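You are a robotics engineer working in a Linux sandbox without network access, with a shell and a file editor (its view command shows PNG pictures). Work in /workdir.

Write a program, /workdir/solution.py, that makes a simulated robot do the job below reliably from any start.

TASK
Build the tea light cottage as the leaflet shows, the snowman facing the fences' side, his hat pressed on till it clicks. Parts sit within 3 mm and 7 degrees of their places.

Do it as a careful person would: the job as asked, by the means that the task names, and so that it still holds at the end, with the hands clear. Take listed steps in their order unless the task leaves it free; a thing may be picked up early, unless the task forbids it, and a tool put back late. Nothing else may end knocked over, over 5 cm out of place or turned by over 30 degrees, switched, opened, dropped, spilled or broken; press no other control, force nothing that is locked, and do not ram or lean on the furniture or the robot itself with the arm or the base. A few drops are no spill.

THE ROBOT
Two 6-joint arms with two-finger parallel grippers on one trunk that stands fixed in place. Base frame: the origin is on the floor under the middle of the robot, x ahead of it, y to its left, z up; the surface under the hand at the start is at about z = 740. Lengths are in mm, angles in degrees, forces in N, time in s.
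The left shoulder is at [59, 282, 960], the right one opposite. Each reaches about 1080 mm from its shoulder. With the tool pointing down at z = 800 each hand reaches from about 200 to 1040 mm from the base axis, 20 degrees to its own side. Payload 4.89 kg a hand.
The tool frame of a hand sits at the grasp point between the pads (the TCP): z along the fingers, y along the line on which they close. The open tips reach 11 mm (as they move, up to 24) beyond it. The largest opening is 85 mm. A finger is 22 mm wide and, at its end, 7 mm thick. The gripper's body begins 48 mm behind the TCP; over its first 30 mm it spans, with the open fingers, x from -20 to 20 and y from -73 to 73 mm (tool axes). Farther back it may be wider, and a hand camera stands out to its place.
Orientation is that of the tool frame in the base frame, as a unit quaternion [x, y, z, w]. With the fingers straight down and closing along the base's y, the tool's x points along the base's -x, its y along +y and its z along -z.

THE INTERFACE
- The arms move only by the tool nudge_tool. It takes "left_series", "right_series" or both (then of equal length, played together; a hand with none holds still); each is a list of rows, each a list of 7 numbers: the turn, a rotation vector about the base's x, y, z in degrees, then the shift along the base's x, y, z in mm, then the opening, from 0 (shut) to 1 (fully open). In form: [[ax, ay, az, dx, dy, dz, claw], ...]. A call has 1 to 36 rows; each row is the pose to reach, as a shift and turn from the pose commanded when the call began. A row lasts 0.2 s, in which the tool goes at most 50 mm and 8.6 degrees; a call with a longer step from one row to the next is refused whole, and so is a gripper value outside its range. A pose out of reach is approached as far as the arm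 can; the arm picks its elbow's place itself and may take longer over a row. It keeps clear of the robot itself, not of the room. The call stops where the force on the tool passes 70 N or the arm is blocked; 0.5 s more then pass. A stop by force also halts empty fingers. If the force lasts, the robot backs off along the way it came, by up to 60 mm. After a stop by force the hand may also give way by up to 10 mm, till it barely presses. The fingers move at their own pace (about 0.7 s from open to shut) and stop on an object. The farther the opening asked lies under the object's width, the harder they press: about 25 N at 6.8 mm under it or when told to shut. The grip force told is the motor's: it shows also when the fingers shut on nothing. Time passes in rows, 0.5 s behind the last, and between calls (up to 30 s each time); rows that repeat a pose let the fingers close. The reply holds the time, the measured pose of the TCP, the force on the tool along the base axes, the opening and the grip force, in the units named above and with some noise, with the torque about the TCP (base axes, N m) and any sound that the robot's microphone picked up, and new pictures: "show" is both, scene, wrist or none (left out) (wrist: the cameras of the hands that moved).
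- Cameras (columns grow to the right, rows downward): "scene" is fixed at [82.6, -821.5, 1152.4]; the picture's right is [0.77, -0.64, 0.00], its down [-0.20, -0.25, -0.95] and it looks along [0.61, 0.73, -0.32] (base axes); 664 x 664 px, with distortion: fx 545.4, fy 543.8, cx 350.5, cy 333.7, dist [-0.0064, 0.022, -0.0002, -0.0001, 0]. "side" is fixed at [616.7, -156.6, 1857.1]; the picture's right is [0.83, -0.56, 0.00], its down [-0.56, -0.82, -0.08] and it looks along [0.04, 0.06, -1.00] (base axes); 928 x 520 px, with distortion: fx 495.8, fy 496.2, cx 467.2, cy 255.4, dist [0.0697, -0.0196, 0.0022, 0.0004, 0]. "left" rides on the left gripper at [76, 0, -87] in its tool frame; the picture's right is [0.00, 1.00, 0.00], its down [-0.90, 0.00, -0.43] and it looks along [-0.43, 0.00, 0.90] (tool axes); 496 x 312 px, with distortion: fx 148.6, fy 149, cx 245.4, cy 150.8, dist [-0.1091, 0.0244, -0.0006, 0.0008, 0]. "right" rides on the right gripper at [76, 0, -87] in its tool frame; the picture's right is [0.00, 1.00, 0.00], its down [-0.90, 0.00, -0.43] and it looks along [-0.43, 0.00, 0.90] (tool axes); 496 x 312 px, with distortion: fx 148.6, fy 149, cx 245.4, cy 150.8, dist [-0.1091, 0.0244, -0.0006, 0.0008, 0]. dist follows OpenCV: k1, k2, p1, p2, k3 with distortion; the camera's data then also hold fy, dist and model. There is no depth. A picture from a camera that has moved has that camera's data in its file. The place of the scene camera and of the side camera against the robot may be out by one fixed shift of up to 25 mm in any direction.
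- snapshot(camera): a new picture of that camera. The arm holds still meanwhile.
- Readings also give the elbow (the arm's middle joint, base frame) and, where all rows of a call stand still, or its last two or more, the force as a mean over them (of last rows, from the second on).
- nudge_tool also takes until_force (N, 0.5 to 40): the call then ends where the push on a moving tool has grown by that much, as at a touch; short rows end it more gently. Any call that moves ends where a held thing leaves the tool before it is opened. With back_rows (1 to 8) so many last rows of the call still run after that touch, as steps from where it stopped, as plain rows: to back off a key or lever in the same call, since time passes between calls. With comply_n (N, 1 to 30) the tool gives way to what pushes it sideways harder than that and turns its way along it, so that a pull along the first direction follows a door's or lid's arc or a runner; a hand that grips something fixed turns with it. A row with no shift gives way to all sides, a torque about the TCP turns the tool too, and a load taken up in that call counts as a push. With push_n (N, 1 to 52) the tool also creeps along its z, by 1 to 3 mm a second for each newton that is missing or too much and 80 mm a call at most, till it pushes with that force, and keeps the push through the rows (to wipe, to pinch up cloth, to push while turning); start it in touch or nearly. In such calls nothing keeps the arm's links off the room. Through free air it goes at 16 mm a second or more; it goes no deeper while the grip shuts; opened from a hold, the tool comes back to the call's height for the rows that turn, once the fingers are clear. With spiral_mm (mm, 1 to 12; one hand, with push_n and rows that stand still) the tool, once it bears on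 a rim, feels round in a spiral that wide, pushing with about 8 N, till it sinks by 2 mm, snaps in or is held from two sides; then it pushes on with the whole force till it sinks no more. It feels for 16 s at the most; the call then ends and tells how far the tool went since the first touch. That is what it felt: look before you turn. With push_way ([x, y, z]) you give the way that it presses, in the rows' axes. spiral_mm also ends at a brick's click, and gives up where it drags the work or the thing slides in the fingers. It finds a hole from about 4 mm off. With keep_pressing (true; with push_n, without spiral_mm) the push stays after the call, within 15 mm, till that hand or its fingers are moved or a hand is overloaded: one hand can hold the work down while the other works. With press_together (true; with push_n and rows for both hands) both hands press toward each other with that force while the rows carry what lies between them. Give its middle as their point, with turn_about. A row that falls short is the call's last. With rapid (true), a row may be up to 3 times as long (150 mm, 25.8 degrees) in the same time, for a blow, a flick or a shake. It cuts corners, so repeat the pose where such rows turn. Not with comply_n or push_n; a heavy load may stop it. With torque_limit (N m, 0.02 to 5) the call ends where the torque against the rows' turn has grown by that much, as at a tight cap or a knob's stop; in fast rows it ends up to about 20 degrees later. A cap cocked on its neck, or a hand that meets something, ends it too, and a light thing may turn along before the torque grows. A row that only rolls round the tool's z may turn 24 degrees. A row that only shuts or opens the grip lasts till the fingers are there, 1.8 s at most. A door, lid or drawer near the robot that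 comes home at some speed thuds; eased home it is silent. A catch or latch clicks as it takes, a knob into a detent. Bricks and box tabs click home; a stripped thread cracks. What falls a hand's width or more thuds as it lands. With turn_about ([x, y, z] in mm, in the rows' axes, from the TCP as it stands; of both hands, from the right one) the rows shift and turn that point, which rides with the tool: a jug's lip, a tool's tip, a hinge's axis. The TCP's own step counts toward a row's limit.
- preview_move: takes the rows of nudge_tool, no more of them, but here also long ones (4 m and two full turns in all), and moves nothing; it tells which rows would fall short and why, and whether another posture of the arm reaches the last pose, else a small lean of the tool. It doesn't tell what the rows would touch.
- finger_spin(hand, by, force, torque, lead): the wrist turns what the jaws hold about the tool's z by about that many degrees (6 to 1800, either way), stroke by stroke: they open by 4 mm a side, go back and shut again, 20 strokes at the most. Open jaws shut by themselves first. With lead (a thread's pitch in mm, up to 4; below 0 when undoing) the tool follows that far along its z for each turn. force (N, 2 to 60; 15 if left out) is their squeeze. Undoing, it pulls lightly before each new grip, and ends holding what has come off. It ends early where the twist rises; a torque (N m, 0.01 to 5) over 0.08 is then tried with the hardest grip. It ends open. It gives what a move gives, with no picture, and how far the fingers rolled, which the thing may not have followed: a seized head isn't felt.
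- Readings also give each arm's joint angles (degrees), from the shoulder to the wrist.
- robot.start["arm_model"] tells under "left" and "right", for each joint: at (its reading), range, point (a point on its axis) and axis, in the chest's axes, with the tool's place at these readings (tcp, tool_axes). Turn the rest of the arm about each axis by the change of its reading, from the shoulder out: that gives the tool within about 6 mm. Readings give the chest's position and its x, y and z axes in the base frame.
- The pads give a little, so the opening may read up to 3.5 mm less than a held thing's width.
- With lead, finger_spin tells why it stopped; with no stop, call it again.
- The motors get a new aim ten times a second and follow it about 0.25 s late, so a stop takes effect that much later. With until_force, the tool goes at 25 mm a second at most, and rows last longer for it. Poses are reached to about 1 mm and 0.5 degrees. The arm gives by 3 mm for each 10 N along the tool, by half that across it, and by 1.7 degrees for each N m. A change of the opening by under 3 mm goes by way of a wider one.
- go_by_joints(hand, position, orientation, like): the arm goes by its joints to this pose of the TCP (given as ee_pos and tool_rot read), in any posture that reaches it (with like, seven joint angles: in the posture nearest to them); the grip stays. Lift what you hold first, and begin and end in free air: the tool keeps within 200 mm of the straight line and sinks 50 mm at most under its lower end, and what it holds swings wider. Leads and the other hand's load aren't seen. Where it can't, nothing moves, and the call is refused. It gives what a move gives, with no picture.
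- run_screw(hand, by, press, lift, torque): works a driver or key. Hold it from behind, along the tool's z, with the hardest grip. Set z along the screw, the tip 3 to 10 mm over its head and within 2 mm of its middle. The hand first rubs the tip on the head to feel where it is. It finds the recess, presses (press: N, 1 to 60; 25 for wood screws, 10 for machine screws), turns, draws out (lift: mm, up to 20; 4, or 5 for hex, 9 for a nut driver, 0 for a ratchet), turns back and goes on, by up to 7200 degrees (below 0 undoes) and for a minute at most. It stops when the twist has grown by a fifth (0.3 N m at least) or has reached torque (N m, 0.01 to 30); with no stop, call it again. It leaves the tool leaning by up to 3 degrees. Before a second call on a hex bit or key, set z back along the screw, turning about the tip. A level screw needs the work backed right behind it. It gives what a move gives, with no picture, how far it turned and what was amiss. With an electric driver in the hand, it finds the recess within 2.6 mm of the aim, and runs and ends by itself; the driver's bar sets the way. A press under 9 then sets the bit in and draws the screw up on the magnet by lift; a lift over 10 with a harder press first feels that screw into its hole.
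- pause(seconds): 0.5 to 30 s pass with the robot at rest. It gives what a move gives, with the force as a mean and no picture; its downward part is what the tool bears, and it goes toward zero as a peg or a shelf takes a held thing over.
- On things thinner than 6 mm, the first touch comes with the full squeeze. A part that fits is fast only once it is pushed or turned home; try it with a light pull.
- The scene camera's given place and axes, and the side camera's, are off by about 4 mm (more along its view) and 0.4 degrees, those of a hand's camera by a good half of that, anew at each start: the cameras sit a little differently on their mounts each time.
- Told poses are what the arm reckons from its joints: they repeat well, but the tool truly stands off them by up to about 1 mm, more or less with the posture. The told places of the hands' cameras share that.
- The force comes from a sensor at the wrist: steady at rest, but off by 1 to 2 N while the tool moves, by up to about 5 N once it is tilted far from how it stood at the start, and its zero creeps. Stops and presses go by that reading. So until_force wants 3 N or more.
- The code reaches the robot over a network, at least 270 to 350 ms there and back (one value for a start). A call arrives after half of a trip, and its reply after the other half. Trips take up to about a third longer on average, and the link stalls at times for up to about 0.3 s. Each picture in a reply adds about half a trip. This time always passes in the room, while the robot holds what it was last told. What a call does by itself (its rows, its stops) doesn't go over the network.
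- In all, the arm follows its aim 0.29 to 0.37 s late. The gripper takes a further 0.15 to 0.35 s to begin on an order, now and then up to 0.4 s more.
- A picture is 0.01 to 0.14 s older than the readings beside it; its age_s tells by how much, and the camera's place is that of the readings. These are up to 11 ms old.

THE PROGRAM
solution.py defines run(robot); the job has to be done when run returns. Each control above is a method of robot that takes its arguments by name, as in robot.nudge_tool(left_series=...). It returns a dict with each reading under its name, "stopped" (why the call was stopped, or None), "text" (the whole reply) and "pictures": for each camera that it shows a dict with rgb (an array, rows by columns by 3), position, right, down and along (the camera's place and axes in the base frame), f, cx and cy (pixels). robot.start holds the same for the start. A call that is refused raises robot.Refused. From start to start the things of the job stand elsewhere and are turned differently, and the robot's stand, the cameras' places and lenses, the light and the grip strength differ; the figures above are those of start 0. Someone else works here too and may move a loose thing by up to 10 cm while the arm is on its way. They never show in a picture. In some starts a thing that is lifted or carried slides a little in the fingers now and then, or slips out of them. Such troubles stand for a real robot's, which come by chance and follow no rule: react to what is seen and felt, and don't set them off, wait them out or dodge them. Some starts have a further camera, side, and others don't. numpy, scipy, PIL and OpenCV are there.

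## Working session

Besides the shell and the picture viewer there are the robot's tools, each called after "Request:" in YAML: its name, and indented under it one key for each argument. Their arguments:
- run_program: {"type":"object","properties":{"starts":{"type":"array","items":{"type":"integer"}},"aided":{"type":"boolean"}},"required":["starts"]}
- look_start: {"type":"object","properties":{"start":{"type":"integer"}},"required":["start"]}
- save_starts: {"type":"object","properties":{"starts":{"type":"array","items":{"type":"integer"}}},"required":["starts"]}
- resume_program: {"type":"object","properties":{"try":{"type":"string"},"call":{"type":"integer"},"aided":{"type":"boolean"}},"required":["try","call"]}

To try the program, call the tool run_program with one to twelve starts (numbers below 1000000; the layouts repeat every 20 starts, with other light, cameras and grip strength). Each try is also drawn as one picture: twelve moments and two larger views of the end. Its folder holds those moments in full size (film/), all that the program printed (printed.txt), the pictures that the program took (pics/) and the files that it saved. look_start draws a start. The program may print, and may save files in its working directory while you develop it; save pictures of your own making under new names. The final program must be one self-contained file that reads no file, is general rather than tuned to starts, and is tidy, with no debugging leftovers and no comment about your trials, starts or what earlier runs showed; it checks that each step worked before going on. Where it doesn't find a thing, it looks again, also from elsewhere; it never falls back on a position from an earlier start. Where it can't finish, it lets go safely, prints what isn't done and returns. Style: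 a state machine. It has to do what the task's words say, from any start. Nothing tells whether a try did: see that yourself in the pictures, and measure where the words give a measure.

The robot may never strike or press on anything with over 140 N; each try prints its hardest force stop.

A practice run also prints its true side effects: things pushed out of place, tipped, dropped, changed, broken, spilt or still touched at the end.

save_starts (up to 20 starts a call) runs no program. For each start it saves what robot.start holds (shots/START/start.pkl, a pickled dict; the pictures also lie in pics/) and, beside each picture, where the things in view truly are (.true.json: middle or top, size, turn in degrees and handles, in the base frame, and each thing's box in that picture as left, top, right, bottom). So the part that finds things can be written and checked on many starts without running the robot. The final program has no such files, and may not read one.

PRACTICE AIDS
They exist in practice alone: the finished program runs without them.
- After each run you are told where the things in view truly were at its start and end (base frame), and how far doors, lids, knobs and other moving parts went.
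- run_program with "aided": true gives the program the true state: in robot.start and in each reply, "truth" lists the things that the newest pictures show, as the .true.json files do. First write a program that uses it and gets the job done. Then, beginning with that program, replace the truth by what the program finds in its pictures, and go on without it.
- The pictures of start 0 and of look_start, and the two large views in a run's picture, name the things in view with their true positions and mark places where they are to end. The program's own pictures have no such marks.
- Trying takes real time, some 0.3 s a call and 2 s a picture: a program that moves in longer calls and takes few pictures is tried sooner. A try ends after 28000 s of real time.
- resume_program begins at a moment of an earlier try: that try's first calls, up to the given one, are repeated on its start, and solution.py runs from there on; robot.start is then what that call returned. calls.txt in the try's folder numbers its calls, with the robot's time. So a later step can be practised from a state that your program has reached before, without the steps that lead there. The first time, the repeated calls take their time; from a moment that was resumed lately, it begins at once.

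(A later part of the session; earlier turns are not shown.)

```bash
cd /workdir && cat src/e_arm.py src/f_plan.py
```

```text
# -------------------------------------------------------------------------------------- arms

DOWN = turn(Y, 180)
CAMERA_AT = (76, 0, -87)
PARKING = np.array([340, 380, 1080])  # of the left hand; the right one's is opposite
ARM_ROOM = Shape([(box(115, 115, (-50, 400)), 'hand')])


class Trouble(Exception):
    """A move could not be planned, or it did not go as planned."""


class OutOfReach(Trouble):
    """The arm fell short of a pose."""


def tool_pose(state):
    """The pose for a position, a tilt about x and y, and a turn about the vertical."""
    return pose(state[:3]) @ turn((*state[3:5], 0)) @ turn(Z, state[5]) @ DOWN


def tool_state(tool):
    tilt = unit(np.cross(-Z, tool[:3, 2])) * lean(tool @ DOWN)
    return np.r_[tool[:3, 3], tilt[:2], heading(turn(-tilt) @ tool @ DOWN)]


def leg(start, end, step=30.0):
    """The poses on the way from one tool state to another."""
    count = max(norm((end - start)[:3]) / step, (norm((end - start)[3:5]) + abs(end - start)[5]) / 7.5)
    return [tool_pose(state) for state in np.linspace(start, end, int(count + 0.99) + 1)[1:]]


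def hand_at(tool, opening):
    return Body('hand', hand_shape(int(np.clip(round(opening), 0, OPEN))), tool)


def keep_out(position):
    """The room that an arm at rest there wants for itself."""
    return Body('arm', ARM_ROOM, pose(position))


@dataclass
class Posture:
    stretch: float  # from the shoulder to the wrist's first joint
    roll: float  # the angle of the last joint
    joints: np.ndarray  # the middles of the wrist's three joints, and a point of the forearm


class Arm:
    """One arm: what it has been told, what it reads, what it holds and how it gets somewhere."""

    def __init__(self, robot, side):
        self.robot, self.side = robot, side
        self.shoulder = np.add(robot.start['chest position'], robot.start['arm_model'][side]['point'][0])
        self.parking = pose(PARKING * (1, np.sign(self.shoulder[1]), 1)) @ DOWN
        self.parked_partner = keep_out(self.parking[:3, 3] * (1, -1, 1))
        self.load = self.grip = self.first_grip = self.held_width = None
        self.clicked = False
        self.read(robot.start)
        self.aim, self.opening = self.tool, min(self.width, OPEN)
        picture = robot.start['pictures'][side]
        axes = Rotation.from_matrix(np.transpose([picture[name] for name in ('right', 'down', 'along')]))
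        self.camera = Camera(inv(self.tool) @ pose(picture['position'], axes.as_matrix()))

    def read(self, reply):
        self.reply = reply
        self.tool = pose(reply[f'{self.side}_ee_pos'],
                         Rotation.from_quat(reply[f'{self.side}_tool_rot']).as_matrix())
        self.width, self.force = reply[f'{self.side}_width'], reply[f'{self.side}_contact_force']
        self.clicked |= bool(re.search('heard.*(snap|click)', reply['text']))
        if self.load:
            self.load.pose = self.tool @ inv(self.grip)

    def hold(self, body):
        self.load, self.held_width, self.clicked = body, self.width, False
        self.grip = self.first_grip = inv(body.pose) @ self.tool

    @property
    def slipped(self):
        """Whether the pads have lost the place at which they held the load."""
        return self.load is not None and self.width < min(0.8 * self.held_width, self.held_width - 3)

    def posture(self, tool, slack=0.0):
        """How the arm stands with the tool there; None if that is near or beyond its limits."""
        wrist = tool[:3, 3] - 242 * tool[:3, 2]
        (x, y, _), offset = wrist - self.shoulder, -134 * np.sign(self.shoulder[1])
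        if np.hypot(x, y) < 260 - slack:
            return None
        bearing = np.arctan2(y, x) - np.arcsin(offset / np.hypot(x, y))
        left = np.array([-np.sin(bearing), np.cos(bearing), 0])
        link = np.cross(tool[:3, 2], left)
        if norm(link) < 0.45 - slack / 100:
            return None
        link = unit(link)
        roll = np.degrees(np.arctan2(link @ tool[:3, 1], -link @ tool[:3, 0]))
        first = wrist - 100 * link - offset * left
        stretch = norm(first - self.shoulder)
        if stretch > 800 + slack or abs(roll) > 163 + slack:
            return None
        forearm = first + 0.3 * (self.shoulder - first)
        return Posture(stretch, roll, np.array([wrist, wrist - 100 * link, first, forearm]))

    def room(self, tool, opening, obstacles, enough=15.0):
        """The free space round the hand and the wrist at a pose; below zero if out of reach."""
        posture = self.posture(tool, 10)
        if posture is None:
            return -100.0
        for body in obstacles:
            if norm(posture.joints - body.middle, axis=1).min() < body.shape.radius + 80:
                enough = min(enough, body.shape.distance(apply(inv(body.pose), posture.joints)).min() - 58)
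        return gap(hand_at(tool, opening), obstacles, enough)

    def clear(self, poses, obstacles, margin, sag=0):
        """Whether the hand and its load keep the margin at all these poses."""
        opening = self.width if self.load else self.opening
        return all(self.room(tool, opening, obstacles, margin) >= margin
                   and (not self.load or gap(self.load.at(shift(z=-sag) @ tool @ inv(self.grip)),
                                             obstacles, margin) >= margin)
                   for tool in poses)

    def drawn_in(self, point, inset):
        """The point, moved level toward the shoulder, but not too near it."""
        way = (self.shoulder - point) * (1, 1, 0)
        return point + np.clip(norm(way) - 330, 0, inset) * unit(way)

    def route(self, goal, obstacles):
        """The lowest free way to the goal (up, across and down), or None."""
        obstacles = [body for body in obstacles if body is not self.load]
        start, end = tool_state(self.aim), tool_state(goal)
        spin = (end[5] - start[5] + 180) % 360 - 180
        detours = sorted(itertools.product((0, 25, 50, 80, 120, 170), (0, 70, 150)), key=sum)
        for (margin, narrows), (rise, inset), way in itertools.product(
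                ((14, 3), (6, 0)), detours, (spin, spin - np.copysign(360, spin))):
            end[5] = start[5] + way
            up, over = (np.r_[self.drawn_in(state[:3], inset)[:2], max(start[2], end[2]) + rise, state[3:]]
                        for state in (start, end))
            legs = leg(start, up), leg(up, over), leg(over, end)
            postures = [self.posture(tool, 10) for tool in itertools.chain(*legs)]
            if (all(postures) and all(abs(a.roll - b.roll) < 90 for a, b in zip(postures, postures[1:]))
                    and self.clear(legs[0][-1:] + leg(up, over, 20), obstacles, margin, margin)
                    and self.clear(legs[0] + legs[2], obstacles, narrows)):
                return sum(legs, [])
        return None

    def send(self, poses, opening=None, look=False, **options):
        """One call along the poses; an opening is taken up at the end. Returns why it stopped."""
        openings = [self.opening] * len(poses)
        if opening is not None:
            self.opening = min(opening, OPEN)
        extra = (opening is not None) + 2 * look + (not poses)
        poses, openings = poses + ([self.aim] + poses)[-1:] * extra, openings + [self.opening] * extra
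        rows = [[*rotation_vector(tool @ inv(self.aim)), *(tool - self.aim)[:3, 3], width / OPEN]
                for tool, width in zip(poses, openings)]
        if look:
            options['show'] = 'wrist'
        options[f'{self.side}_series'] = np.array(rows).tolist()
        held = not self.slipped
        try:
            self.read(self.robot.nudge_tool(**options))
        except self.robot.Refused as refusal:
            raise Trouble(f'a move was refused ({refusal})') from refusal
        stopped, way = self.reply['stopped'], unit((poses[-1] - self.aim)[:3, 3])
        self.aim = poses[-1]
        if 'out of reach' in self.reply['text'] and norm((self.tool - self.aim)[:3, 3]) > 3:
            self.aim = self.tool
            raise OutOfReach(f'the {self.side} arm falls short')
        if stopped and 'until_force' in options:
            self.aim = pose(way * (way @ (self.tool - self.aim)[:3, 3])) @ self.aim
        if stopped and ('until_force' not in options or norm((self.tool - self.aim)[:3, 3]) > 2):
            self.aim = self.tool
        if held and self.slipped:
            raise Trouble(f'the {self.load.name} has slipped')
        return stopped

    def follow(self, poses, opening=None, look=False):
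        """Goes along the poses through free air; with look, it returns the view from the end."""
        while True:
            now, poses = poses[:20], poses[20:]
            stopped = self.send(now) if poses else self.send(now, opening, look)
            if stopped:
                raise Trouble(stopped)
            if now:  # the joints stick at random round the commanded pose, so the readings are averaged
                self.aim = pose((self.tool - self.aim)[:3, 3] / 4) @ self.aim
            if not poses:
                return self.view() if look else None

    def travel(self, goal, obstacles, look=False):
        poses = self.route(goal, obstacles)
        if poses is None:
            raise Trouble(f'the {self.side} arm finds no free way')
        return self.follow(poses, look=look)

    def line(self, goal, step=30.0):
        start, end = tool_state(self.aim), tool_state(goal)
        end[5] = start[5] + (end[5] - start[5] + 180) % 360 - 180
        return leg(start, end, step)

    def view(self):
        return View(self.reply['pictures'][self.side], self.camera, hand_at(self.tool, self.width))

    def vantage(self, tool, obstacles):
        """The pose, or one a little above or nearer, at which the open hand is well clear."""
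        dodges = sorted(itertools.product((0, 25, 50, 90), (0, 35, 80)), key=sum)
        for margin, (rise, inset) in itertools.product((10, 4), dodges):
            trial = pose(self.drawn_in(tool[:3, 3], inset) + rise * Z, tool[:3, :3])
            if self.posture(trial) and self.room(trial, OPEN, obstacles, margin) >= margin:
                return trial
        return None


# ---------------------------------------------------------------------------------- planning

HOVER, POISE = 35.0, 6.0  # heights over its entry at which a held part is looked at
APPROACH, RELEASE = 12.0, 8.0  # how much wider than a part the fingers come and go
BACK_OFF = 45.0


@dataclass(eq=False)
class Place:
    """Where a part is to go: its pose on a carrier, and the height at which it enters there."""
    carrier: Body
    offset: np.ndarray
    entry: float
    final: bool = False
    aside: np.ndarray = field(default_factory=lambda: np.zeros(3))  # the side it comes from

    @property
    def pose(self):
        return self.carrier.pose @ self.offset

    def above(self, height):
        """The part's pose at a height over its entry."""
        aside = self.carrier.pose[:3, :3] @ self.aside * (height > POISE)
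        return pose(aside + (self.entry + height) * Z) @ self.pose


@dataclass(eq=False)
class Move:
    """How a part gets to a place: the arm, the tool's pose on the part and the width held."""
    part: Body
    place: Place
    arm: Arm
    grip: np.ndarray
    width: float
    cost: float


class Guesses:
    """By how much a place may lie off its measure (x, y, heading), given where the part didn't go in."""

    def __init__(self, kind):
        self.kind = kind
        self.offsets = np.random.default_rng(0).standard_t(3, (800, 3)) * (0.5, 0.5, kind.doubt)
        self.weights = np.ones(len(self.offsets))
        self.best, self.misses = np.zeros(3), 0

    def fitting(self, offset):
        errors = np.abs(self.offsets - offset)
        return (errors[:, :2] + np.radians(errors[:, 2:]) * self.kind.foot[::-1] < self.kind.play).all(1)

    def rule_out(self, offset):
        self.weights[self.fitting(offset)] *= 0.1
        self.best = max(self.offsets, key=lambda other: self.weights @ self.fitting(other))
        self.misses += 1


@functools.lru_cache(maxsize=None)
def grips(name):
    """All tool poses on a part, with the width and the cost of each."""
    options = [(pose(pinch.point) @ turn(Z, direction + flip) @ DOWN @ turn(Y, pitch)
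                @ shift(z=depth - fingertip(pinch.width)), pinch.width, pinch.cost + 0.5 * rank)
               for pinch in KINDS[name].pinches
               for direction, flip, pitch, (rank, depth) in itertools.product(
                   pinch.headings, (0, 180), range(-180, 180, 15), enumerate(pinch.depths))]
    frames, widths, costs = (np.array(values) for values in zip(*options))
    if KINDS[name].faced:
        costs += 3 * ((frames @ (*CAMERA_AT, 1))[:, 1] > -30)
    return frames, widths, costs


def slant(tools):
    return np.degrees(np.arccos(np.clip(-tools[..., 2, 2], -1, 1)))


def disparity(first, second):
    """How unlike two orientations are, from 0 to 4."""
    return 3 - (first[..., :3, :3] * second[..., :3, :3]).sum((-1, -2))


@functools.lru_cache(maxsize=None)
def fits_round(name, index):
    """Whether the hand, in this grip, touches the part with nothing but its pads."""
    frames, widths, _ = grips(name)
    part = Body(name, KINDS[name].shape, pose())
    return all(gap(hand_at(frames[index], widths[index] + spare), [part], 1.0) >= 1 for spare in (APPROACH, 3.5))


class Planner:
    """Chooses the arm and the grip that bring a part to a place; it shuns the moves that failed."""

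    def __init__(self, part, obstacles, arms, failed):
        self.part, self.arms, self.failed = part, arms, failed
        self.obstacles = [body for body in obstacles if body is not part]
        self.stations = {}

    def station_cost(self, arm, tool, width, spare, lift):
        """The cost of taking or leaving the part with the tool there; infinite if it can't be done."""
        path = [tool @ shift(z=-BACK_OFF * k / 2) for k in range(3)] + [lift @ tool]
        if slant(tool) > 5:
            path += [shift(z=BACK_OFF * k / 2) @ tool for k in (1, 2)]
        postures, obstacles = [arm.posture(step) for step in path], self.obstacles + [arm.parked_partner]
        room = arm.room(tool, width, obstacles, 6.0) if all(postures) else 0
        for step in path:
            room = arm.room(step, min(width + spare, OPEN), obstacles, room) if room >= 1 else room
        if room < 1:
            return np.inf
        stretch = max(posture.stretch for posture in postures)
        roll = max(abs(posture.roll) for posture in postures)
        return 0.3 * (6 - room) + max(stretch - 760, 0) / 60 + max(roll - 135, 0) / 40

    def station(self, arm, tool, width, spare, lift):
        key = (arm.side, spare, (tool.round(1) + 0.0).tobytes())
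        if key not in self.stations:
            self.stations[key] = self.station_cost(arm, tool, width, spare, lift)
        return self.stations[key]

    def rough_costs(self, start, place, arm):
        """The costs, obstacles aside, for each of the part's equal aspects and each grip."""
        frames, _, costs = grips(self.part.name)
        takes, leaves = start @ frames, (place.pose @ turns(KINDS[self.part.name].symmetry))[:, None] @ frames
        costs = costs + sum(np.where(slant(tools) < 62, (slant(tools) / 30) ** 1.5, np.inf)
                            + disparity(tools, before) / 20 for tools, before in ((takes, arm.aim), (leaves, takes)))
        costs += sum(norm(end[:3, 3] - arm.shoulder) for end in (start, place.pose)) / 1000
        for move in self.failed:
            costs += (move.arm is arm) * (0.4 + 0.8 * (disparity(frames, move.grip) < 0.2))
        return costs

    def move(self, start, place, arms, budget=14.0):
        """The cheapest way from a pose to a place in one grip, or None."""
        name, best = self.part.name, None
        (frames, widths, _), aspects = grips(name), turns(KINDS[name].symmetry)
        rough = np.array([self.rough_costs(start, place, arm) for arm in arms])
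        lifts = shift(z=BACK_OFF), place.above(HOVER) @ inv(place.pose)
        for a, t, g in zip(*np.unravel_index(np.argsort(rough, axis=None), rough.shape)):
            cost = rough[a, t, g]
            if cost >= budget:
                break
            cost += self.station(arms[a], start @ frames[g], widths[g], APPROACH, lifts[0])
            if cost < budget and fits_round(name, g):
                cost += self.station(arms[a], place.pose @ aspects[t] @ frames[g], widths[g], RELEASE, lifts[1])
                if cost < budget:
                    turned, budget = replace(place, offset=place.offset @ aspects[t]), cost
                    best = Move(self.part, turned, arms[a], frames[g], widths[g], cost)
        return best

    def detour(self, place, stopovers, arms):
        """The first move of a way to the place with the fewest stopovers, or None."""
        @functools.lru_cache(maxsize=None)
        def leads_there(stopover, hops):
            onward = (other for other in stopovers if leads_there(other, hops - 1)) if hops else [place]
            return any(self.move(stopover.pose, other, self.arms) for other in onward)

        first_move = functools.lru_cache(maxsize=None)(lambda other: self.move(self.part.pose, other, arms))
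        return next((first_move(stopover) for hops in range(3) for stopover in stopovers
                     if first_move(stopover) and leads_there(stopover, hops)), None)
```

```bash
cd /workdir && cat src/g_world.py
```

```text
# ------------------------------------------------------------------------------------- world

FOUND, SURE, CERTAIN = 0.2, 0.6, 0.8  # shares of the error that a thing must explain
TRAYS = ('large tray', 'small tray')
CARRIERS = (*TRAYS, 'plinth')


def composite(kind, riders):
    """A carrier and the (name, offset) parts that stand in it, as one kind of thing."""
    return replace(kind, shape=Shape(kind.shape.source + [
        (apply(offset, corners), *colours)
        for name, offset in riders for corners, *colours in KINDS[name].shape.source]))


def stances(name, tops=(0, TRAY, PLINTH), upright=False):
    """The poses in which a thing can rest at these heights, but for its position and heading."""
    rests = resting_poses(name)
    if not KINDS[name].pinches:
        return shift(z=TABLE_Z) @ rests[:1]
    poses = [shift(z=TABLE_Z + top) @ rest for top in tops for rest in rests[:1 if upright else None]]
    sunk = [shift(z=TABLE_Z + top - SOCKET) for top in tops if top and name in SOCKETS]
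    return np.array(poses + sunk)


def levelled(body, stance):
    """The body's pose, put into a stance with the least turn and with no shift of its middle."""
    result = about(body.middle, least_turn(body.pose[:3, :3] @ stance[2, :3], Z)) @ body.pose
    result[2, 3] = stance[2, 3]
    return result


def best_merits(merits, count):
    return sorted(merits, key=lambda found: -found.share)[:count]


def better(found, other, margin=0.03):
    """The first merit, unless the other one is clearly higher."""
    return other if other.share > found.share + margin else found


class World:
    """What is known of the table and of the things on it."""

    def __init__(self):
        self.table = Body('table', TABLE, shift(z=TABLE_Z))
        self.bodies, self.walls, self.area = [self.table], [], None
        self.seats = {}  # for a part that stands in the plinth or a tray: that, and its pose there

    def enclose(self):
        """Puts the room's walls behind the leaflet's stand and at the table's left edge."""
        self.area[1, 0] = self.named('leaflet')[0].pose[0, 3] + 195
        far, left = self.area[1]
        self.walls = [Body('wall', Shape([(box(x, y, (0, 1500)), 'table')]), pose())
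                      for x, y in (((far, far + 300), 1500), (1500, (left, left + 300)))]

    def named(self, *names):
        return [body for body in self.bodies if body.name in names]

    def without(self, *bodies):
        return [body for body in self.bodies if body not in bodies]

    def riders(self, carrier):
        return [part for part, (base, _) in self.seats.items() if base is carrier]

    def ground(self, point):
        """How high over the table the plinth or tray under a point is."""
        nearness = trace([self.table, *self.named(*CARRIERS)], np.r_[point[:2], TABLE_Z + 50], -Z[None])[0][0]
        return min((0, TRAY, PLINTH), key=lambda top: abs(50 - 1 / nearness - top))

    def seat(self, part, carrier, offset):
        self.seats[part] = carrier, offset
        part.pose = carrier.pose @ offset

    def put(self, body, new_pose):
        body.pose = new_pose
        for part in self.riders(body):
            part.pose = new_pose @ self.seats[part][1]

    def forget(self, body):
        self.seats.pop(body, None)
        self.bodies = self.without(body)

    def discover(self, names, views, upright=True):
        """Searches for one more thing of each name, a tray with its parts. True if it found any."""
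        search, count = Search(views, self.bodies, self.area), len(self.bodies)
        for name in names:
            kind, found = KINDS[name], None
            riders = [rider for rider in SLOTS.get(name, ()) if KINDS[rider[0]].slotted]
            poses = stances(name, (0, TRAY), True) if upright else stances(name)
            for _ in range(3):
                if found is None or found.share < (0.1 if name == 'leaflet' else 1.5 * FOUND):
                    other = search.best(composite(kind, riders), poses, bool(kind.pinches))
                    found = other if found is None or other.share > found.share else found
            if found.share > FOUND or name in ('plinth', 'leaflet'):
                body = Body(name, kind.shape, found.body.pose)
                for part_name, offset in riders:
                    self.seat(Body(part_name, KINDS[part_name].shape, None), body, offset)
                for new in [body, *self.riders(body)]:
                    self.bodies.append(new)
                    search.add(new)
        return len(self.bodies) > count

    def sight(self, carrier, views):
        """The carrier's pose, fitted with what stands firmly in it; None if it isn't about there."""
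        group = [body for body in (carrier, *self.riders(carrier)) if body.name not in ('roof', 'chimney')]
        righting = levelled(carrier, stances(carrier.name)[0]) @ inv(carrier.pose)
        seen = [body.at(righting @ body.pose) for body in group]
        found = fit(seen, views, self.without(*group), (3, 3, 1, 0.15, 0.15, 2))
        return seen[0].pose if found > 0.4 else None

    def track(self, carrier, views):
        """Updates a carrier's pose, after a search if it has been moved. False if it isn't seen."""
        before, seen = carrier.pose, self.sight(carrier, views)
        if seen is None:
            riders = self.riders(carrier)
            kind = composite(KINDS[carrier.name], [(part.name, self.seats[part][1]) for part in riders])
            search = Search(views, self.without(carrier, *riders), self.area)
            found = search.best(kind, stances(carrier.name), False)
            self.put(carrier, found.body.pose)
            seen = self.sight(carrier, views) if found.share > FOUND else None
        self.put(carrier, before if seen is None else seen)
        return seen is not None

    def settle(self, trial, views, rest):
        """The merit of a loose part, fitted; it rests flat unless the views clearly show it tilted."""
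        free = merit(trial, views, rest, grid(10, 1)).body
        free.pose = likeliest_turn(free, views, rest)
        fit([free], views, rest, (4, 4, 4, 8, 8, 8), reaches=(5, 3, 2, 1.5))
        kind = KINDS[free.name]
        flats = [free.at(levelled(free, stance @ roll)) for roll in turns(max(kind.symmetry, kind.lookalikes))
                 for stance in stances(free.name, [self.ground(free.middle)])]
        flat = min(flats, key=lambda flat: norm(flat.corners - free.corners))
        fit([flat], views, rest, (3, 3, 0.3, 0, 0, 6), reaches=(3, 2, 1.5))
        tilted, resting = merit(free, views, rest), merit(flat, views, rest)
        possible = gap(free, [self.table, *self.named(*CARRIERS)]) > -2.5
        return better(resting, tilted, 0.04) if possible else resting

    def identify(self, body, views, rest):
        """The merit of a loose part, fitted as it seems to lie and, in doubt, in other stances."""
        found, rivals = self.settle(body, views, rest), []
        if found.share < CERTAIN:
            for stance in stances(body.name, [self.ground(body.middle)]):
                trials = [body.at(pose((body.middle - trial.middle) * (1, 1, 0)) @ trial.pose)
                          for trial in map(body.at, turns(12) @ stance)]
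                rivals += best_merits([merit(trial, views[-3:], rest, grid(15, 1.5)) for trial in trials], 2)
        for rival in best_merits(rivals, 4):
            found = better(found, self.settle(rival.body, views, rest))
        return found

    def find_near(self, part, views):
        """The merit of a loose part where it is expected or, failing that, round about."""
        rest = self.without(part)
        found = self.identify(part, views, rest)
        if found.share < SURE:
            near = np.clip(part.middle[:2] + [[-140], [140]], *self.area)
            other = Search(views, rest, near).best(KINDS[part.name], stances(part.name), True).body
            far = norm(other.middle - found.body.middle) > 10
            found = better(found, (self.identify if far else self.settle)(other, views, rest))
        return found

    def locate(self, part, views):
        """Updates a part's pose from close views, also if it was moved. False if it isn't there."""
        if part in self.seats:
            self.track(self.seats[part][0], views)
            standing, rest = part.at(part.pose), self.without(part)
            fit([standing], views, rest, (0.4, 0.4, 0.1, 0, 0, 1), reaches=(2, 1.5))
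            found = merit(standing, views, rest)
            if found.share < SURE:
                found = better(found, self.find_near(part, views), 0.15)
        else:
            found = self.find_near(part, views)
        if norm(found.body.middle - part.middle) > 5:
            self.seats.pop(part, None)
        part.pose = found.body.pose
        return found.share > FOUND

    def strayed(self, part, view):
        """Whether a view shows a loose part away from its pose, or not at all."""
        found = merit(part, [view], self.bodies, grid(48, 1.5))
        return found.share < 0 or norm(found.body.middle - part.middle) > 4

    def missing(self, part, views):
        """Whether the views should show much of the part's outline, and do not."""
        rest = self.without(part)
        shown = sum(Outline([part], view, rest).share.sum() for view in views)
        return shown > 60 and fit([part.at(part.pose)], views, rest, np.ones(6), reaches=(2.5, 1.5)) < 0.3

    def clearing(self, part):
        """A point of the table near the robot that has much room round it."""
        points = np.array([(x, y, TABLE_Z) for x in range(400, 760, 20) for y in range(-400, 300, 20)])
        room = np.min([body.shape.distance(apply(inv(body.pose), points + 10 * Z))
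                       for body in self.without(part, self.table)], axis=0)
        return points[np.argmax(room.clip(0, 130) - norm(points - (520, 0, TABLE_Z), axis=1) / 10)]

    def stopovers(self, part):
        """Places where a part can be set down to be gripped anew: free slots, then the table."""
        for tray in self.named(*TRAYS):
            for name, slot in SLOTS[tray.name]:
                vacant = gap(part.at(tray.pose @ slot), self.without(part, tray, self.table)) > 3
                if SOCKETS[name] == SOCKETS.get(part.name) and vacant:
                    yield Place(tray, slot, SOCKET)
        x, y, _ = self.clearing(part)
        rolls = turns(min(KINDS[part.name].lookalikes, 6))
        for lying in resting_poses(part.name)[int(part.name in SOCKETS):]:
            for roll, direction in itertools.product(rolls, turns(8)):
                yield Place(self.table, shift(x, y) @ direction @ lying @ roll, 0)
```

```bash
cd /workdir && cat src/h_build.py
```

```text
# ----------------------------------------------------------------------------- state machine

# Places over the table for the hand cameras: x, y and how far the tool leans forward.
SURVEY = {'right': ((400, -450, 0), (580, -450, 0), (700, -450, 18), (700, -200, 18), (580, -150, 0),
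                    (400, -150, 0)),
          'left': ((400, 290, 0), (580, 290, 0), (700, 200, 18), (400, 80, 0))}
ATTEMPTS = 12  # for each step
IN_PADS = np.array([1, 0, 1, 0, 1, 0])  # the shifts and turns that closing pads leave as they are
HOLDING_TORQUE = 130  # N mm; with more, a part may turn between the pads
GUIDES = {'hat': ('snowman',), 'chimney': ('roof',),  # what leads a part in, if not the plinth alone
          **dict.fromkeys(('window gable', 'door gable', 'side wall'), ('plinth', 'post'))}


class State(Enum):
    SURVEY = auto()
    CHOOSE = auto()
    SEARCH = auto()
    LOOK = auto()
    PICK = auto()
    CARRY = auto()
    ALIGN = auto()
    SEAT = auto()
    PRESS = auto()
    CHECK = auto()
    RECOVER = auto()
    SET_DOWN = auto()
    INSPECT = auto()
    FINISH = auto()


def lookout(x, y, tilt=0, yaw=0, height=290):
    """The tool's pose that puts its camera over a point of the table."""
    return (shift(x, y, TABLE_Z + height) @ turn(Z, yaw) @ turn(Y, -tilt) @ DOWN
            @ pose(np.negative(CAMERA_AT)))


def bearing(arm, point):
    return np.degrees(np.arctan2(*(point - arm.shoulder)[1::-1]))


def all_round(arm, point):
    """Poses of the tool at a point, from which its camera looks down from three sides."""
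    return [tool_pose((*point, 0, 0, bearing(arm, point) + yaw)) for yaw in (-115, 0, 115)]


def beside(tool):
    """The pose, shifted along the fingers' line, so that the camera sees the faces that they grip."""
    across = tool[:3, 1] * (1, 1, 0)
    return pose(70 * across * np.sign(across @ (300 * X - tool[:3, 3])) + 10 * Z) @ tool


def misplacement(part, place):
    """How far a part is from a place, in mm and degrees, with its symmetry allowed for."""
    error, symmetry = inv(place) @ part.pose, KINDS[part.name].symmetry
    twisted = (heading(error) * symmetry + 180) % 360 - 180
    return (norm(apply(error, part.shape.middle) - part.shape.middle),
            np.hypot(lean(error), twisted / symmetry * (symmetry < 24)))


class Builder:
    """Takes each part of the leaflet's steps from where it lies to its place."""

    def __init__(self, robot):
        self.arms = [Arm(robot, 'right'), Arm(robot, 'left')]
        self.arm, self.world = self.arms[0], World()
        self.built, self.astray = [], []
        self.move = self.goal = self.guesses = self.last_seen = None
        self.attempts, self.failed, self.surveyed = 0, [], False

    def run(self):
        state = State.SURVEY
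        while state is not State.FINISH:
            try:
                state = getattr(self, state.name.lower())()
            except Trouble as trouble:
                print(f'Step {len(self.built) + 1}: {trouble}.')
                self.attempts += 1
                state = State.RECOVER if self.attempts < ATTEMPTS + 4 else State.FINISH
        self.finish()

    # Moving and looking

    @property
    def plinth(self):
        return self.world.named('plinth')[0]

    def obstacles(self, arm):
        others = [keep_out(other.tool[:3, 3]) for other in self.arms if other is not arm]
        return self.world.without(arm.load) + self.world.walls + others

    def use(self, arm):
        """Makes this the working arm, with the other one out of its way."""
        for other in self.arms:
            if other is not arm and norm(other.aim - other.parking) > 5:
                self.arm = other
                other.travel(other.parking, self.obstacles(other))
        self.arm = arm

    def views_from(self, arm, poses):
        """Views from those of the poses that the arm can get to, or from near them."""
        self.use(arm)
        views = []
        for wanted in poses:
            goal = arm.vantage(wanted, self.obstacles(arm))
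            way = None if goal is None else arm.route(goal, self.obstacles(arm))
            if way is not None:
                with contextlib.suppress(OutOfReach):
                    views.append(arm.follow(way, OPEN, look=True))
        return views

    def views_round(self, point):
        """Views of the table round a point, by the arm on that side."""
        arm = min(self.arms, key=lambda arm: norm(arm.shoulder - point))
        return self.views_from(arm, all_round(arm, np.r_[point[:2], TABLE_Z + 155]))

    def calibrate(self, arm, views):
        """Fits the mount of an arm's camera on the plinth, seen from several sides."""
        x, y, _ = self.plinth.pose[:3, 3]
        close = self.views_from(arm, [tool_pose((x, y, TABLE_Z + 145, 0, 0, yaw)) for yaw in (-115, 0, 115)])
        found = fit([self.plinth], views + close, self.world.bodies, (10, 10, 0, 0, 0, 5),
                    reaches=(6, 4, 2.5, 1.5, 1.5), mount_spread=(3, 3, 8, 0.5, 0.5, 0.5))
        return found > 0.45

    def plan(self, parts, arms):
        """The best move for any of the parts: to the step's place, or else to a stopover."""
        name, offset = STEPS[len(self.built)]
        outward = unit((offset[:3, 3] - STEPS[0][1][:3, 3]) * (1, 1, 0))
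        place = Place(self.plinth, offset, KINDS[name].entry, True, 16 * outward)
        planners = [Planner(part, self.world.bodies + self.world.walls, self.arms, self.failed) for part in parts]
        moves = [planner.move(planner.part.pose, place, arms) for planner in planners]
        if any(moves):
            return min(filter(None, moves), key=lambda move: move.cost)
        detours = (planner.detour(place, list(self.world.stopovers(planner.part)), arms) for planner in planners)
        return next(filter(None, detours), None)

    def lose(self, part):
        """Notes that a part is no longer where it was known to be."""
        self.last_seen = part.middle
        self.world.forget(part)

    def measure(self, part, views):
        """Updates the part's pose and the move. False if the move has to be chosen anew."""
        expected = part.middle
        if not views:
            raise Trouble(f'there is no way to look at the {part.name}')
        if not self.world.locate(part, views):
            part.pose = pose(expected - part.middle) @ part.pose
            self.lose(part)
            raise Trouble(f'the {part.name} is not where it was')
        self.move = self.plan([part], [self.arm])
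        return self.move is not None and norm(part.middle - expected) < 25

    def sight_load(self, view, jolted=False):
        """Fits the held part, which may have slid down between the pads, or turned if it was jolted."""
        arm, part = self.arm, self.arm.load
        across, pads = arm.tool[:3, 1], apply(arm.tool, (fingertip(arm.width) - 10) * Z)
        sag = unit(across[2] * across - Z)
        frame = pose(pads, np.c_[np.cross(across, sag), across, sag])
        gripped, rest = (part.pose if jolted else arm.tool @ inv(arm.first_grip)), self.world.without(part)
        spread = (0.2, 0.15, 0.5 if jolted else 2, 0.1, 2 if jolted else 0.2, KINDS[part.name].doubt)
        trials = []
        for k in range(8):
            trial = part.at((about(pads, turn(across, 4 * k - 16)) if jolted else pose(3 * k * sag)) @ gripped)
            found = fit([trial], [view], rest, spread, frame, (2.5, 1.5, 1.2), shadowed=True)
            moved = norm((trial.pose - gripped)[:3, 3])
            trials.append((found - 0.03 * (moved > 2) - 0.007 * moved, trial.pose))
        part.pose = max(trials, key=lambda trial: trial[0])[1]
        arm.grip = inv(part.pose) @ arm.tool
        if jolted:
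            arm.first_grip = arm.grip

    def sight_place(self, views, guess, doubt=1.0):
        """The pose of the move's place, from a guess and from what guides the part there."""
        place, carrier = self.move.place, self.move.place.carrier
        if carrier is self.world.table:
            return place.pose
        names = GUIDES.get(self.move.part.name, [carrier.name]) if place.final else [carrier.name]
        guides = [body for body in (carrier, *self.world.riders(carrier)) if body.name in names]
        seen = [body.at(guess @ inv(place.pose) @ body.pose) for body in guides]
        fit(seen, views, self.world.without(*guides), np.multiply(doubt, (0.8, 0.8, 0.35, 0.1, 0.1, 0.3)),
            pose(guess[:3, 3] + SOCKET * Z), (1 + 2 * doubt, 2, 1.5))
        return seen[0].pose @ inv(guides[0].pose) @ place.pose

    def watch_carrier(self, view):
        """Makes sure that what the held part goes onto has not been moved; else finds it anew."""
        arm, carrier = self.arm, self.move.place.carrier
        if carrier is not self.world.table:
            seen = self.world.sight(carrier, [view])
            if seen is None or norm(apply(seen, carrier.shape.corners) - carrier.corners, axis=1).max() > 4:
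                higher = [arm.follow(arm.line(shift(z=60) @ arm.aim), look=True) for _ in range(2)]
                self.world.track(carrier, higher)
                raise Trouble(f'the {carrier.name} is not where it was')

    def in_place(self, views):
        """Whether the views show the part that was let go in its place, turned the right way."""
        part, rest = self.move.part, self.world.without(self.move.part)
        part.pose = self.goal
        place = self.sight_place(views, self.move.place.pose)
        seen = part.at(place)
        fit([seen], views, rest, (1, 1, 1.5, 1.5, 1.5, 3))
        seen.pose = likeliest_turn(seen, views, rest)
        distance, angle = misplacement(seen, place)
        return distance < 2.5 and angle < 6 and merit(seen, views, rest).share > FOUND

    def height(self):
        """How far the held part is over its place."""
        return self.arm.load.pose[2, 3] - self.goal[2, 3]

    def lower(self, height, force, step):
        """Lowers the held part to a height over its place. True if it met that force on the way."""
        poses = self.arm.line(shift(z=min(height - self.height(), 0)) @ self.arm.aim, step)
        return any(self.arm.send(poses[k:k + 36], until_force=force) for k in range(0, len(poses), 36))

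    def enter(self):
        """Eases the part through its entry. A wide one is hardly pushed, lest it turn in the pads."""
        arm, entry, lever = self.arm, self.move.place.entry, max(KINDS[self.arm.load.name].foot)
        hanging = arm.force[2]
        for force in (3, 5, 8, 13):
            guided = self.height() < entry - 2 and force <= 8
            if force * lever > HOLDING_TORQUE and not guided:
                break
            if not self.lower(entry - 6, force, 0.35):
                return lever < 30 or arm.force[2] - hanging < 2
            if arm.clicked or self.height() < 2:
                return True
        return False

    def sink(self):
        """Lowers the entered part till it bears; if it sticks before its place, it is pushed."""
        if not (self.lower(9, 6, 4.5) or self.lower(-14, 6, 1.5)):
            raise Trouble(f'nothing carries the {self.arm.load.name}')
        if self.height() > 2:
            self.lower(-14, 13, 1.5)

    def let_go(self):
        """Opens the fingers a little and draws the hand back."""
        arm = self.arm
        arm.load = None
        arm.follow([], arm.held_width + RELEASE)
        arm.follow(arm.line(arm.aim @ shift(z=-BACK_OFF), 12))

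    # States

    def survey(self):
        """Looks over the table, calibrates both cameras and finds all the things."""
        world = self.world = World()
        seen, yaw = {}, 25 * ((self.attempts + 1) % 3 - 1)
        for arm in self.arms:
            seen[arm] = self.views_from(arm, [lookout(*point, yaw) for point in SURVEY[arm.side]])
            arm.camera.white = table_white(seen[arm])
        views = sum(seen.values(), [])
        world.area = table_area(views)
        world.discover((*CARRIERS, 'roof', 'leaflet'), views)
        world.enclose()
        if not all(self.calibrate(arm, seen[arm]) for arm in reversed(self.arms)):
            raise Trouble('the plinth is not to be seen')
        for tray in world.named(*TRAYS):
            world.track(tray, best_views(tray, views, 4))
        world.bodies = world.without(*world.named('leaflet', 'roof'))
        world.discover(('roof', 'leaflet', 'chimney', 'hat', 'tea light', 'snowman'), views)
        world.enclose()
        self.surveyed = True
        return State.CHOOSE

    def choose(self):
        """Chooses the part, the arm and the grip for the next step; loose parts go first."""
        if len(self.built) == len(STEPS):
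            return State.INSPECT
        parts = [part for part in self.world.named(STEPS[len(self.built)][0]) if part not in self.built]
        if not parts:
            return State.SEARCH
        loose = [part for part in parts if part not in self.world.seats]
        self.move = self.plan(loose, self.arms) or self.plan([p for p in parts if p not in loose], self.arms)
        if not self.move:
            self.lose(parts[0])
            raise Trouble(f'there is no way to grip the {parts[0].name}')
        return State.LOOK

    def search(self):
        """Looks for the next part: where it was last seen, then all over the table."""
        name, world = STEPS[len(self.built)][0], self.world
        points = [np.array([x, y, TABLE_Z]) for y in (-100, -400, 200) for x in (480, 760)]
        if self.last_seen is not None:
            points = [self.last_seen, *sorted(points, key=lambda point: norm(point - self.last_seen))]
        for point in points:
            views = self.views_round(point)
            for carrier in world.named(*CARRIERS):
                if views and norm((carrier.middle - point)[:2]) < 200:
                    world.track(carrier, views)
            if views and world.discover([name], views, upright=False):
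                return State.CHOOSE
        raise Trouble(f'the {name} is not to be seen')

    def look(self):
        """Measures the part from close by and settles the grip."""
        part, arm, views = self.move.part, self.move.arm, []
        if KINDS[part.name].faced or part not in self.world.seats:
            views = self.views_from(arm, all_round(arm, part.middle + 65 * Z))
        if not views or self.measure(part, views):
            over = part.pose @ self.move.grip @ shift(z=-75)
            if self.measure(part, views + self.views_from(arm, [beside(over), over])):
                return State.PICK
        raise Trouble(f'the {part.name} lies otherwise than it seemed')

    def pick(self):
        """Grips the part and lifts it clear."""
        move, arm, part = self.move, self.arm, self.move.part
        tool, rest = part.pose @ move.grip, self.world.without(part)
        arm.follow([], move.width + APPROACH)
        view = arm.travel(tool @ shift(z=-BACK_OFF), self.obstacles(arm), look=part not in self.world.seats)
        if view and not self.failed and self.world.strayed(part, view):
            raise Trouble(f'the {part.name} has been moved')
        if arm.send(arm.line(tool, 4) + [tool], until_force=6) and norm((arm.tool - tool)[:3, 3]) > 2:
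            raise Trouble(f'the fingers met something over the {part.name}')
        arm.follow([], 0)
        if not -4 < arm.width - move.width < 2.5:
            arm.follow([], max(arm.width, move.width) + APPROACH)
            raise Trouble(f'the fingers did not close on the {part.name}')
        self.world.seats.pop(part, None)
        slack = inv(arm.tool) @ tool
        part.pose = arm.tool @ twist(np.r_[slack[:3, 3], rotation_vector(slack)] * IN_PADS) @ inv(move.grip)
        arm.hold(part)
        lift = next((rise for rise in (25, 45, 65) if gap(part.at(shift(z=rise) @ part.pose), rest) > 4), 90)
        arm.follow(arm.line(shift(z=lift) @ arm.aim, 7))
        return State.CARRY

    def carry(self):
        """Brings the part over its place."""
        arm, place = self.arm, self.move.place
        view = arm.travel(place.above(HOVER) @ arm.grip, self.obstacles(arm), look=True)
        self.sight_load(view)
        self.watch_carrier(view)
        self.goal, self.guesses = self.sight_place([view], place.pose), Guesses(KINDS[arm.load.name])
        return State.ALIGN

    def align(self):
        """Holds the part just over its entry and measures both once more."""
        arm, poise = self.arm, shift(z=self.move.place.entry + POISE)
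        arm.send(arm.line(poise @ self.goal @ arm.grip, 5), look=True, until_force=12)
        self.sight_load(arm.view())
        self.watch_carrier(arm.view())
        self.goal = self.sight_place([arm.view()], self.goal, 0.4)
        return State.SEAT

    def seat(self):
        """Lowers the part into its place; where it lands on a rim, it tries a little to the side."""
        arm, place, guesses = self.arm, self.move.place, self.guesses
        start = shift(z=place.entry + POISE - 1) @ self.goal @ spot(*guesses.best[:2], 0, guesses.best[2])
        arm.follow(arm.line(start @ arm.grip, 3))
        home = np.clip(place.entry / 2, 3, 15)
        if self.enter() or self.height() < home:
            self.sink()
        if arm.load.name == 'hat' and place.final and (arm.clicked or self.height() < place.entry - 2):
            return State.PRESS
        if self.height() < home:
            return State.CHECK
        landed = inv(self.goal) @ arm.load.pose
        guesses.rule_out((*landed[:2, 3], heading(landed)))
        rise = shift(z=max(place.entry + POISE - self.height(), POISE))
        view = arm.follow(arm.line(rise @ arm.aim, 5), look=True)
        if landed[2, 3] < place.entry - 2:
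            self.sight_load(view, jolted=True)
        if guesses.misses > 6:
            raise Trouble(f'the {arm.load.name} does not go into its place')
        return State.ALIGN

    def press(self):
        """Presses the hat on till it clicks."""
        for force in (15, 25, 38):
            if not self.arm.clicked:
                self.arm.send(self.arm.line(shift(z=-16) @ self.arm.aim, 1), until_force=force)
        if not self.arm.clicked and self.height() > 1.5:
            raise Trouble('the hat does not click')
        return State.CHECK

    def check(self):
        """Lets go of the part and sees whether it stands in its place; in doubt, from more sides."""
        arm, part, place = self.arm, self.move.part, self.move.place
        self.let_go()
        views = self.views_from(arm, [beside(arm.aim @ shift(z=-20))])
        if not (views and self.in_place(views)):
            views += self.views_from(arm, all_round(arm, part.middle + 90 * Z))
            if not (views and self.in_place(views)):
                raise Trouble(f'the {part.name} is not in its place')
        if place.carrier is not self.world.table:
            self.world.seat(part, place.carrier, place.offset)
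        self.move, self.failed = None, []
        if place.final:
            self.built.append(part)
            self.attempts, self.last_seen = 0, None
        return State.CHOOSE

    def recover(self):
        """Gets the hand clear after some trouble, and says how to go on."""
        arm, dropped = self.arm, self.arm.slipped and self.arm.width < 1.5
        if dropped:
            self.lose(arm.load)
            arm.load = None
            arm.send([], RELEASE)
        elif self.move:
            self.failed.append(self.move)
        if not arm.clear([arm.aim], self.obstacles(arm), 14):
            way = Z * max(BACK_OFF, self.move.place.entry) if arm.load else -BACK_OFF * arm.aim[:3, 2]
            arm.send(arm.line(pose(way) @ arm.aim, 8), until_force=20)
        if arm.load:
            given_up = arm.slipped or self.attempts >= ATTEMPTS or self.failed.count(self.move) > 2
            return State.SET_DOWN if given_up else State.CARRY
        self.move = None
        if self.attempts >= ATTEMPTS:
            return State.FINISH
        if not self.surveyed:
            return State.SURVEY
        return State.SEARCH if dropped else State.CHOOSE

    def set_down(self):
        """Sets the held part down as it hangs, on a free spot of the table."""
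        arm, part = self.arm, self.arm.load
        way = self.world.clearing(part) - np.r_[part.middle[:2], part.corners[:, 2].min()]
        outward = bearing(arm, part.middle + way) - tool_state(arm.aim)[5]
        over = about(part.middle + way, turn(Z, outward)) @ pose(way + 40 * Z) @ arm.aim
        arm.travel(over, self.obstacles(arm))
        arm.send(arm.line(shift(z=-50) @ arm.aim, 2), until_force=4)
        self.lose(part)
        self.let_go()
        return State.SEARCH if self.attempts < ATTEMPTS else State.FINISH

    def inspect(self):
        """Looks round the cottage; a part that shows clearly, but not in its place, isn't done."""
        point = self.plinth.middle + 270 * Z
        arm = min(self.arms, key=lambda arm: norm(arm.shoulder - point))
        views = self.views_from(arm, all_round(arm, point))
        if views and self.world.track(self.plinth, views):
            self.astray = [part.name for part in self.built if self.world.missing(part, views)]
        return State.FINISH

    def finish(self):
        """Clears the hands away and reports."""
        try:
            self.use(None)
        except Trouble as trouble:
            print(f'At the end, {trouble}.')
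        missing = self.astray + [name for name, _ in STEPS[len(self.built):]]
        print(f'Not done: {", ".join(missing)}.' if missing else 'The cottage is built.')


def run(robot):
    Builder(robot).run()
```

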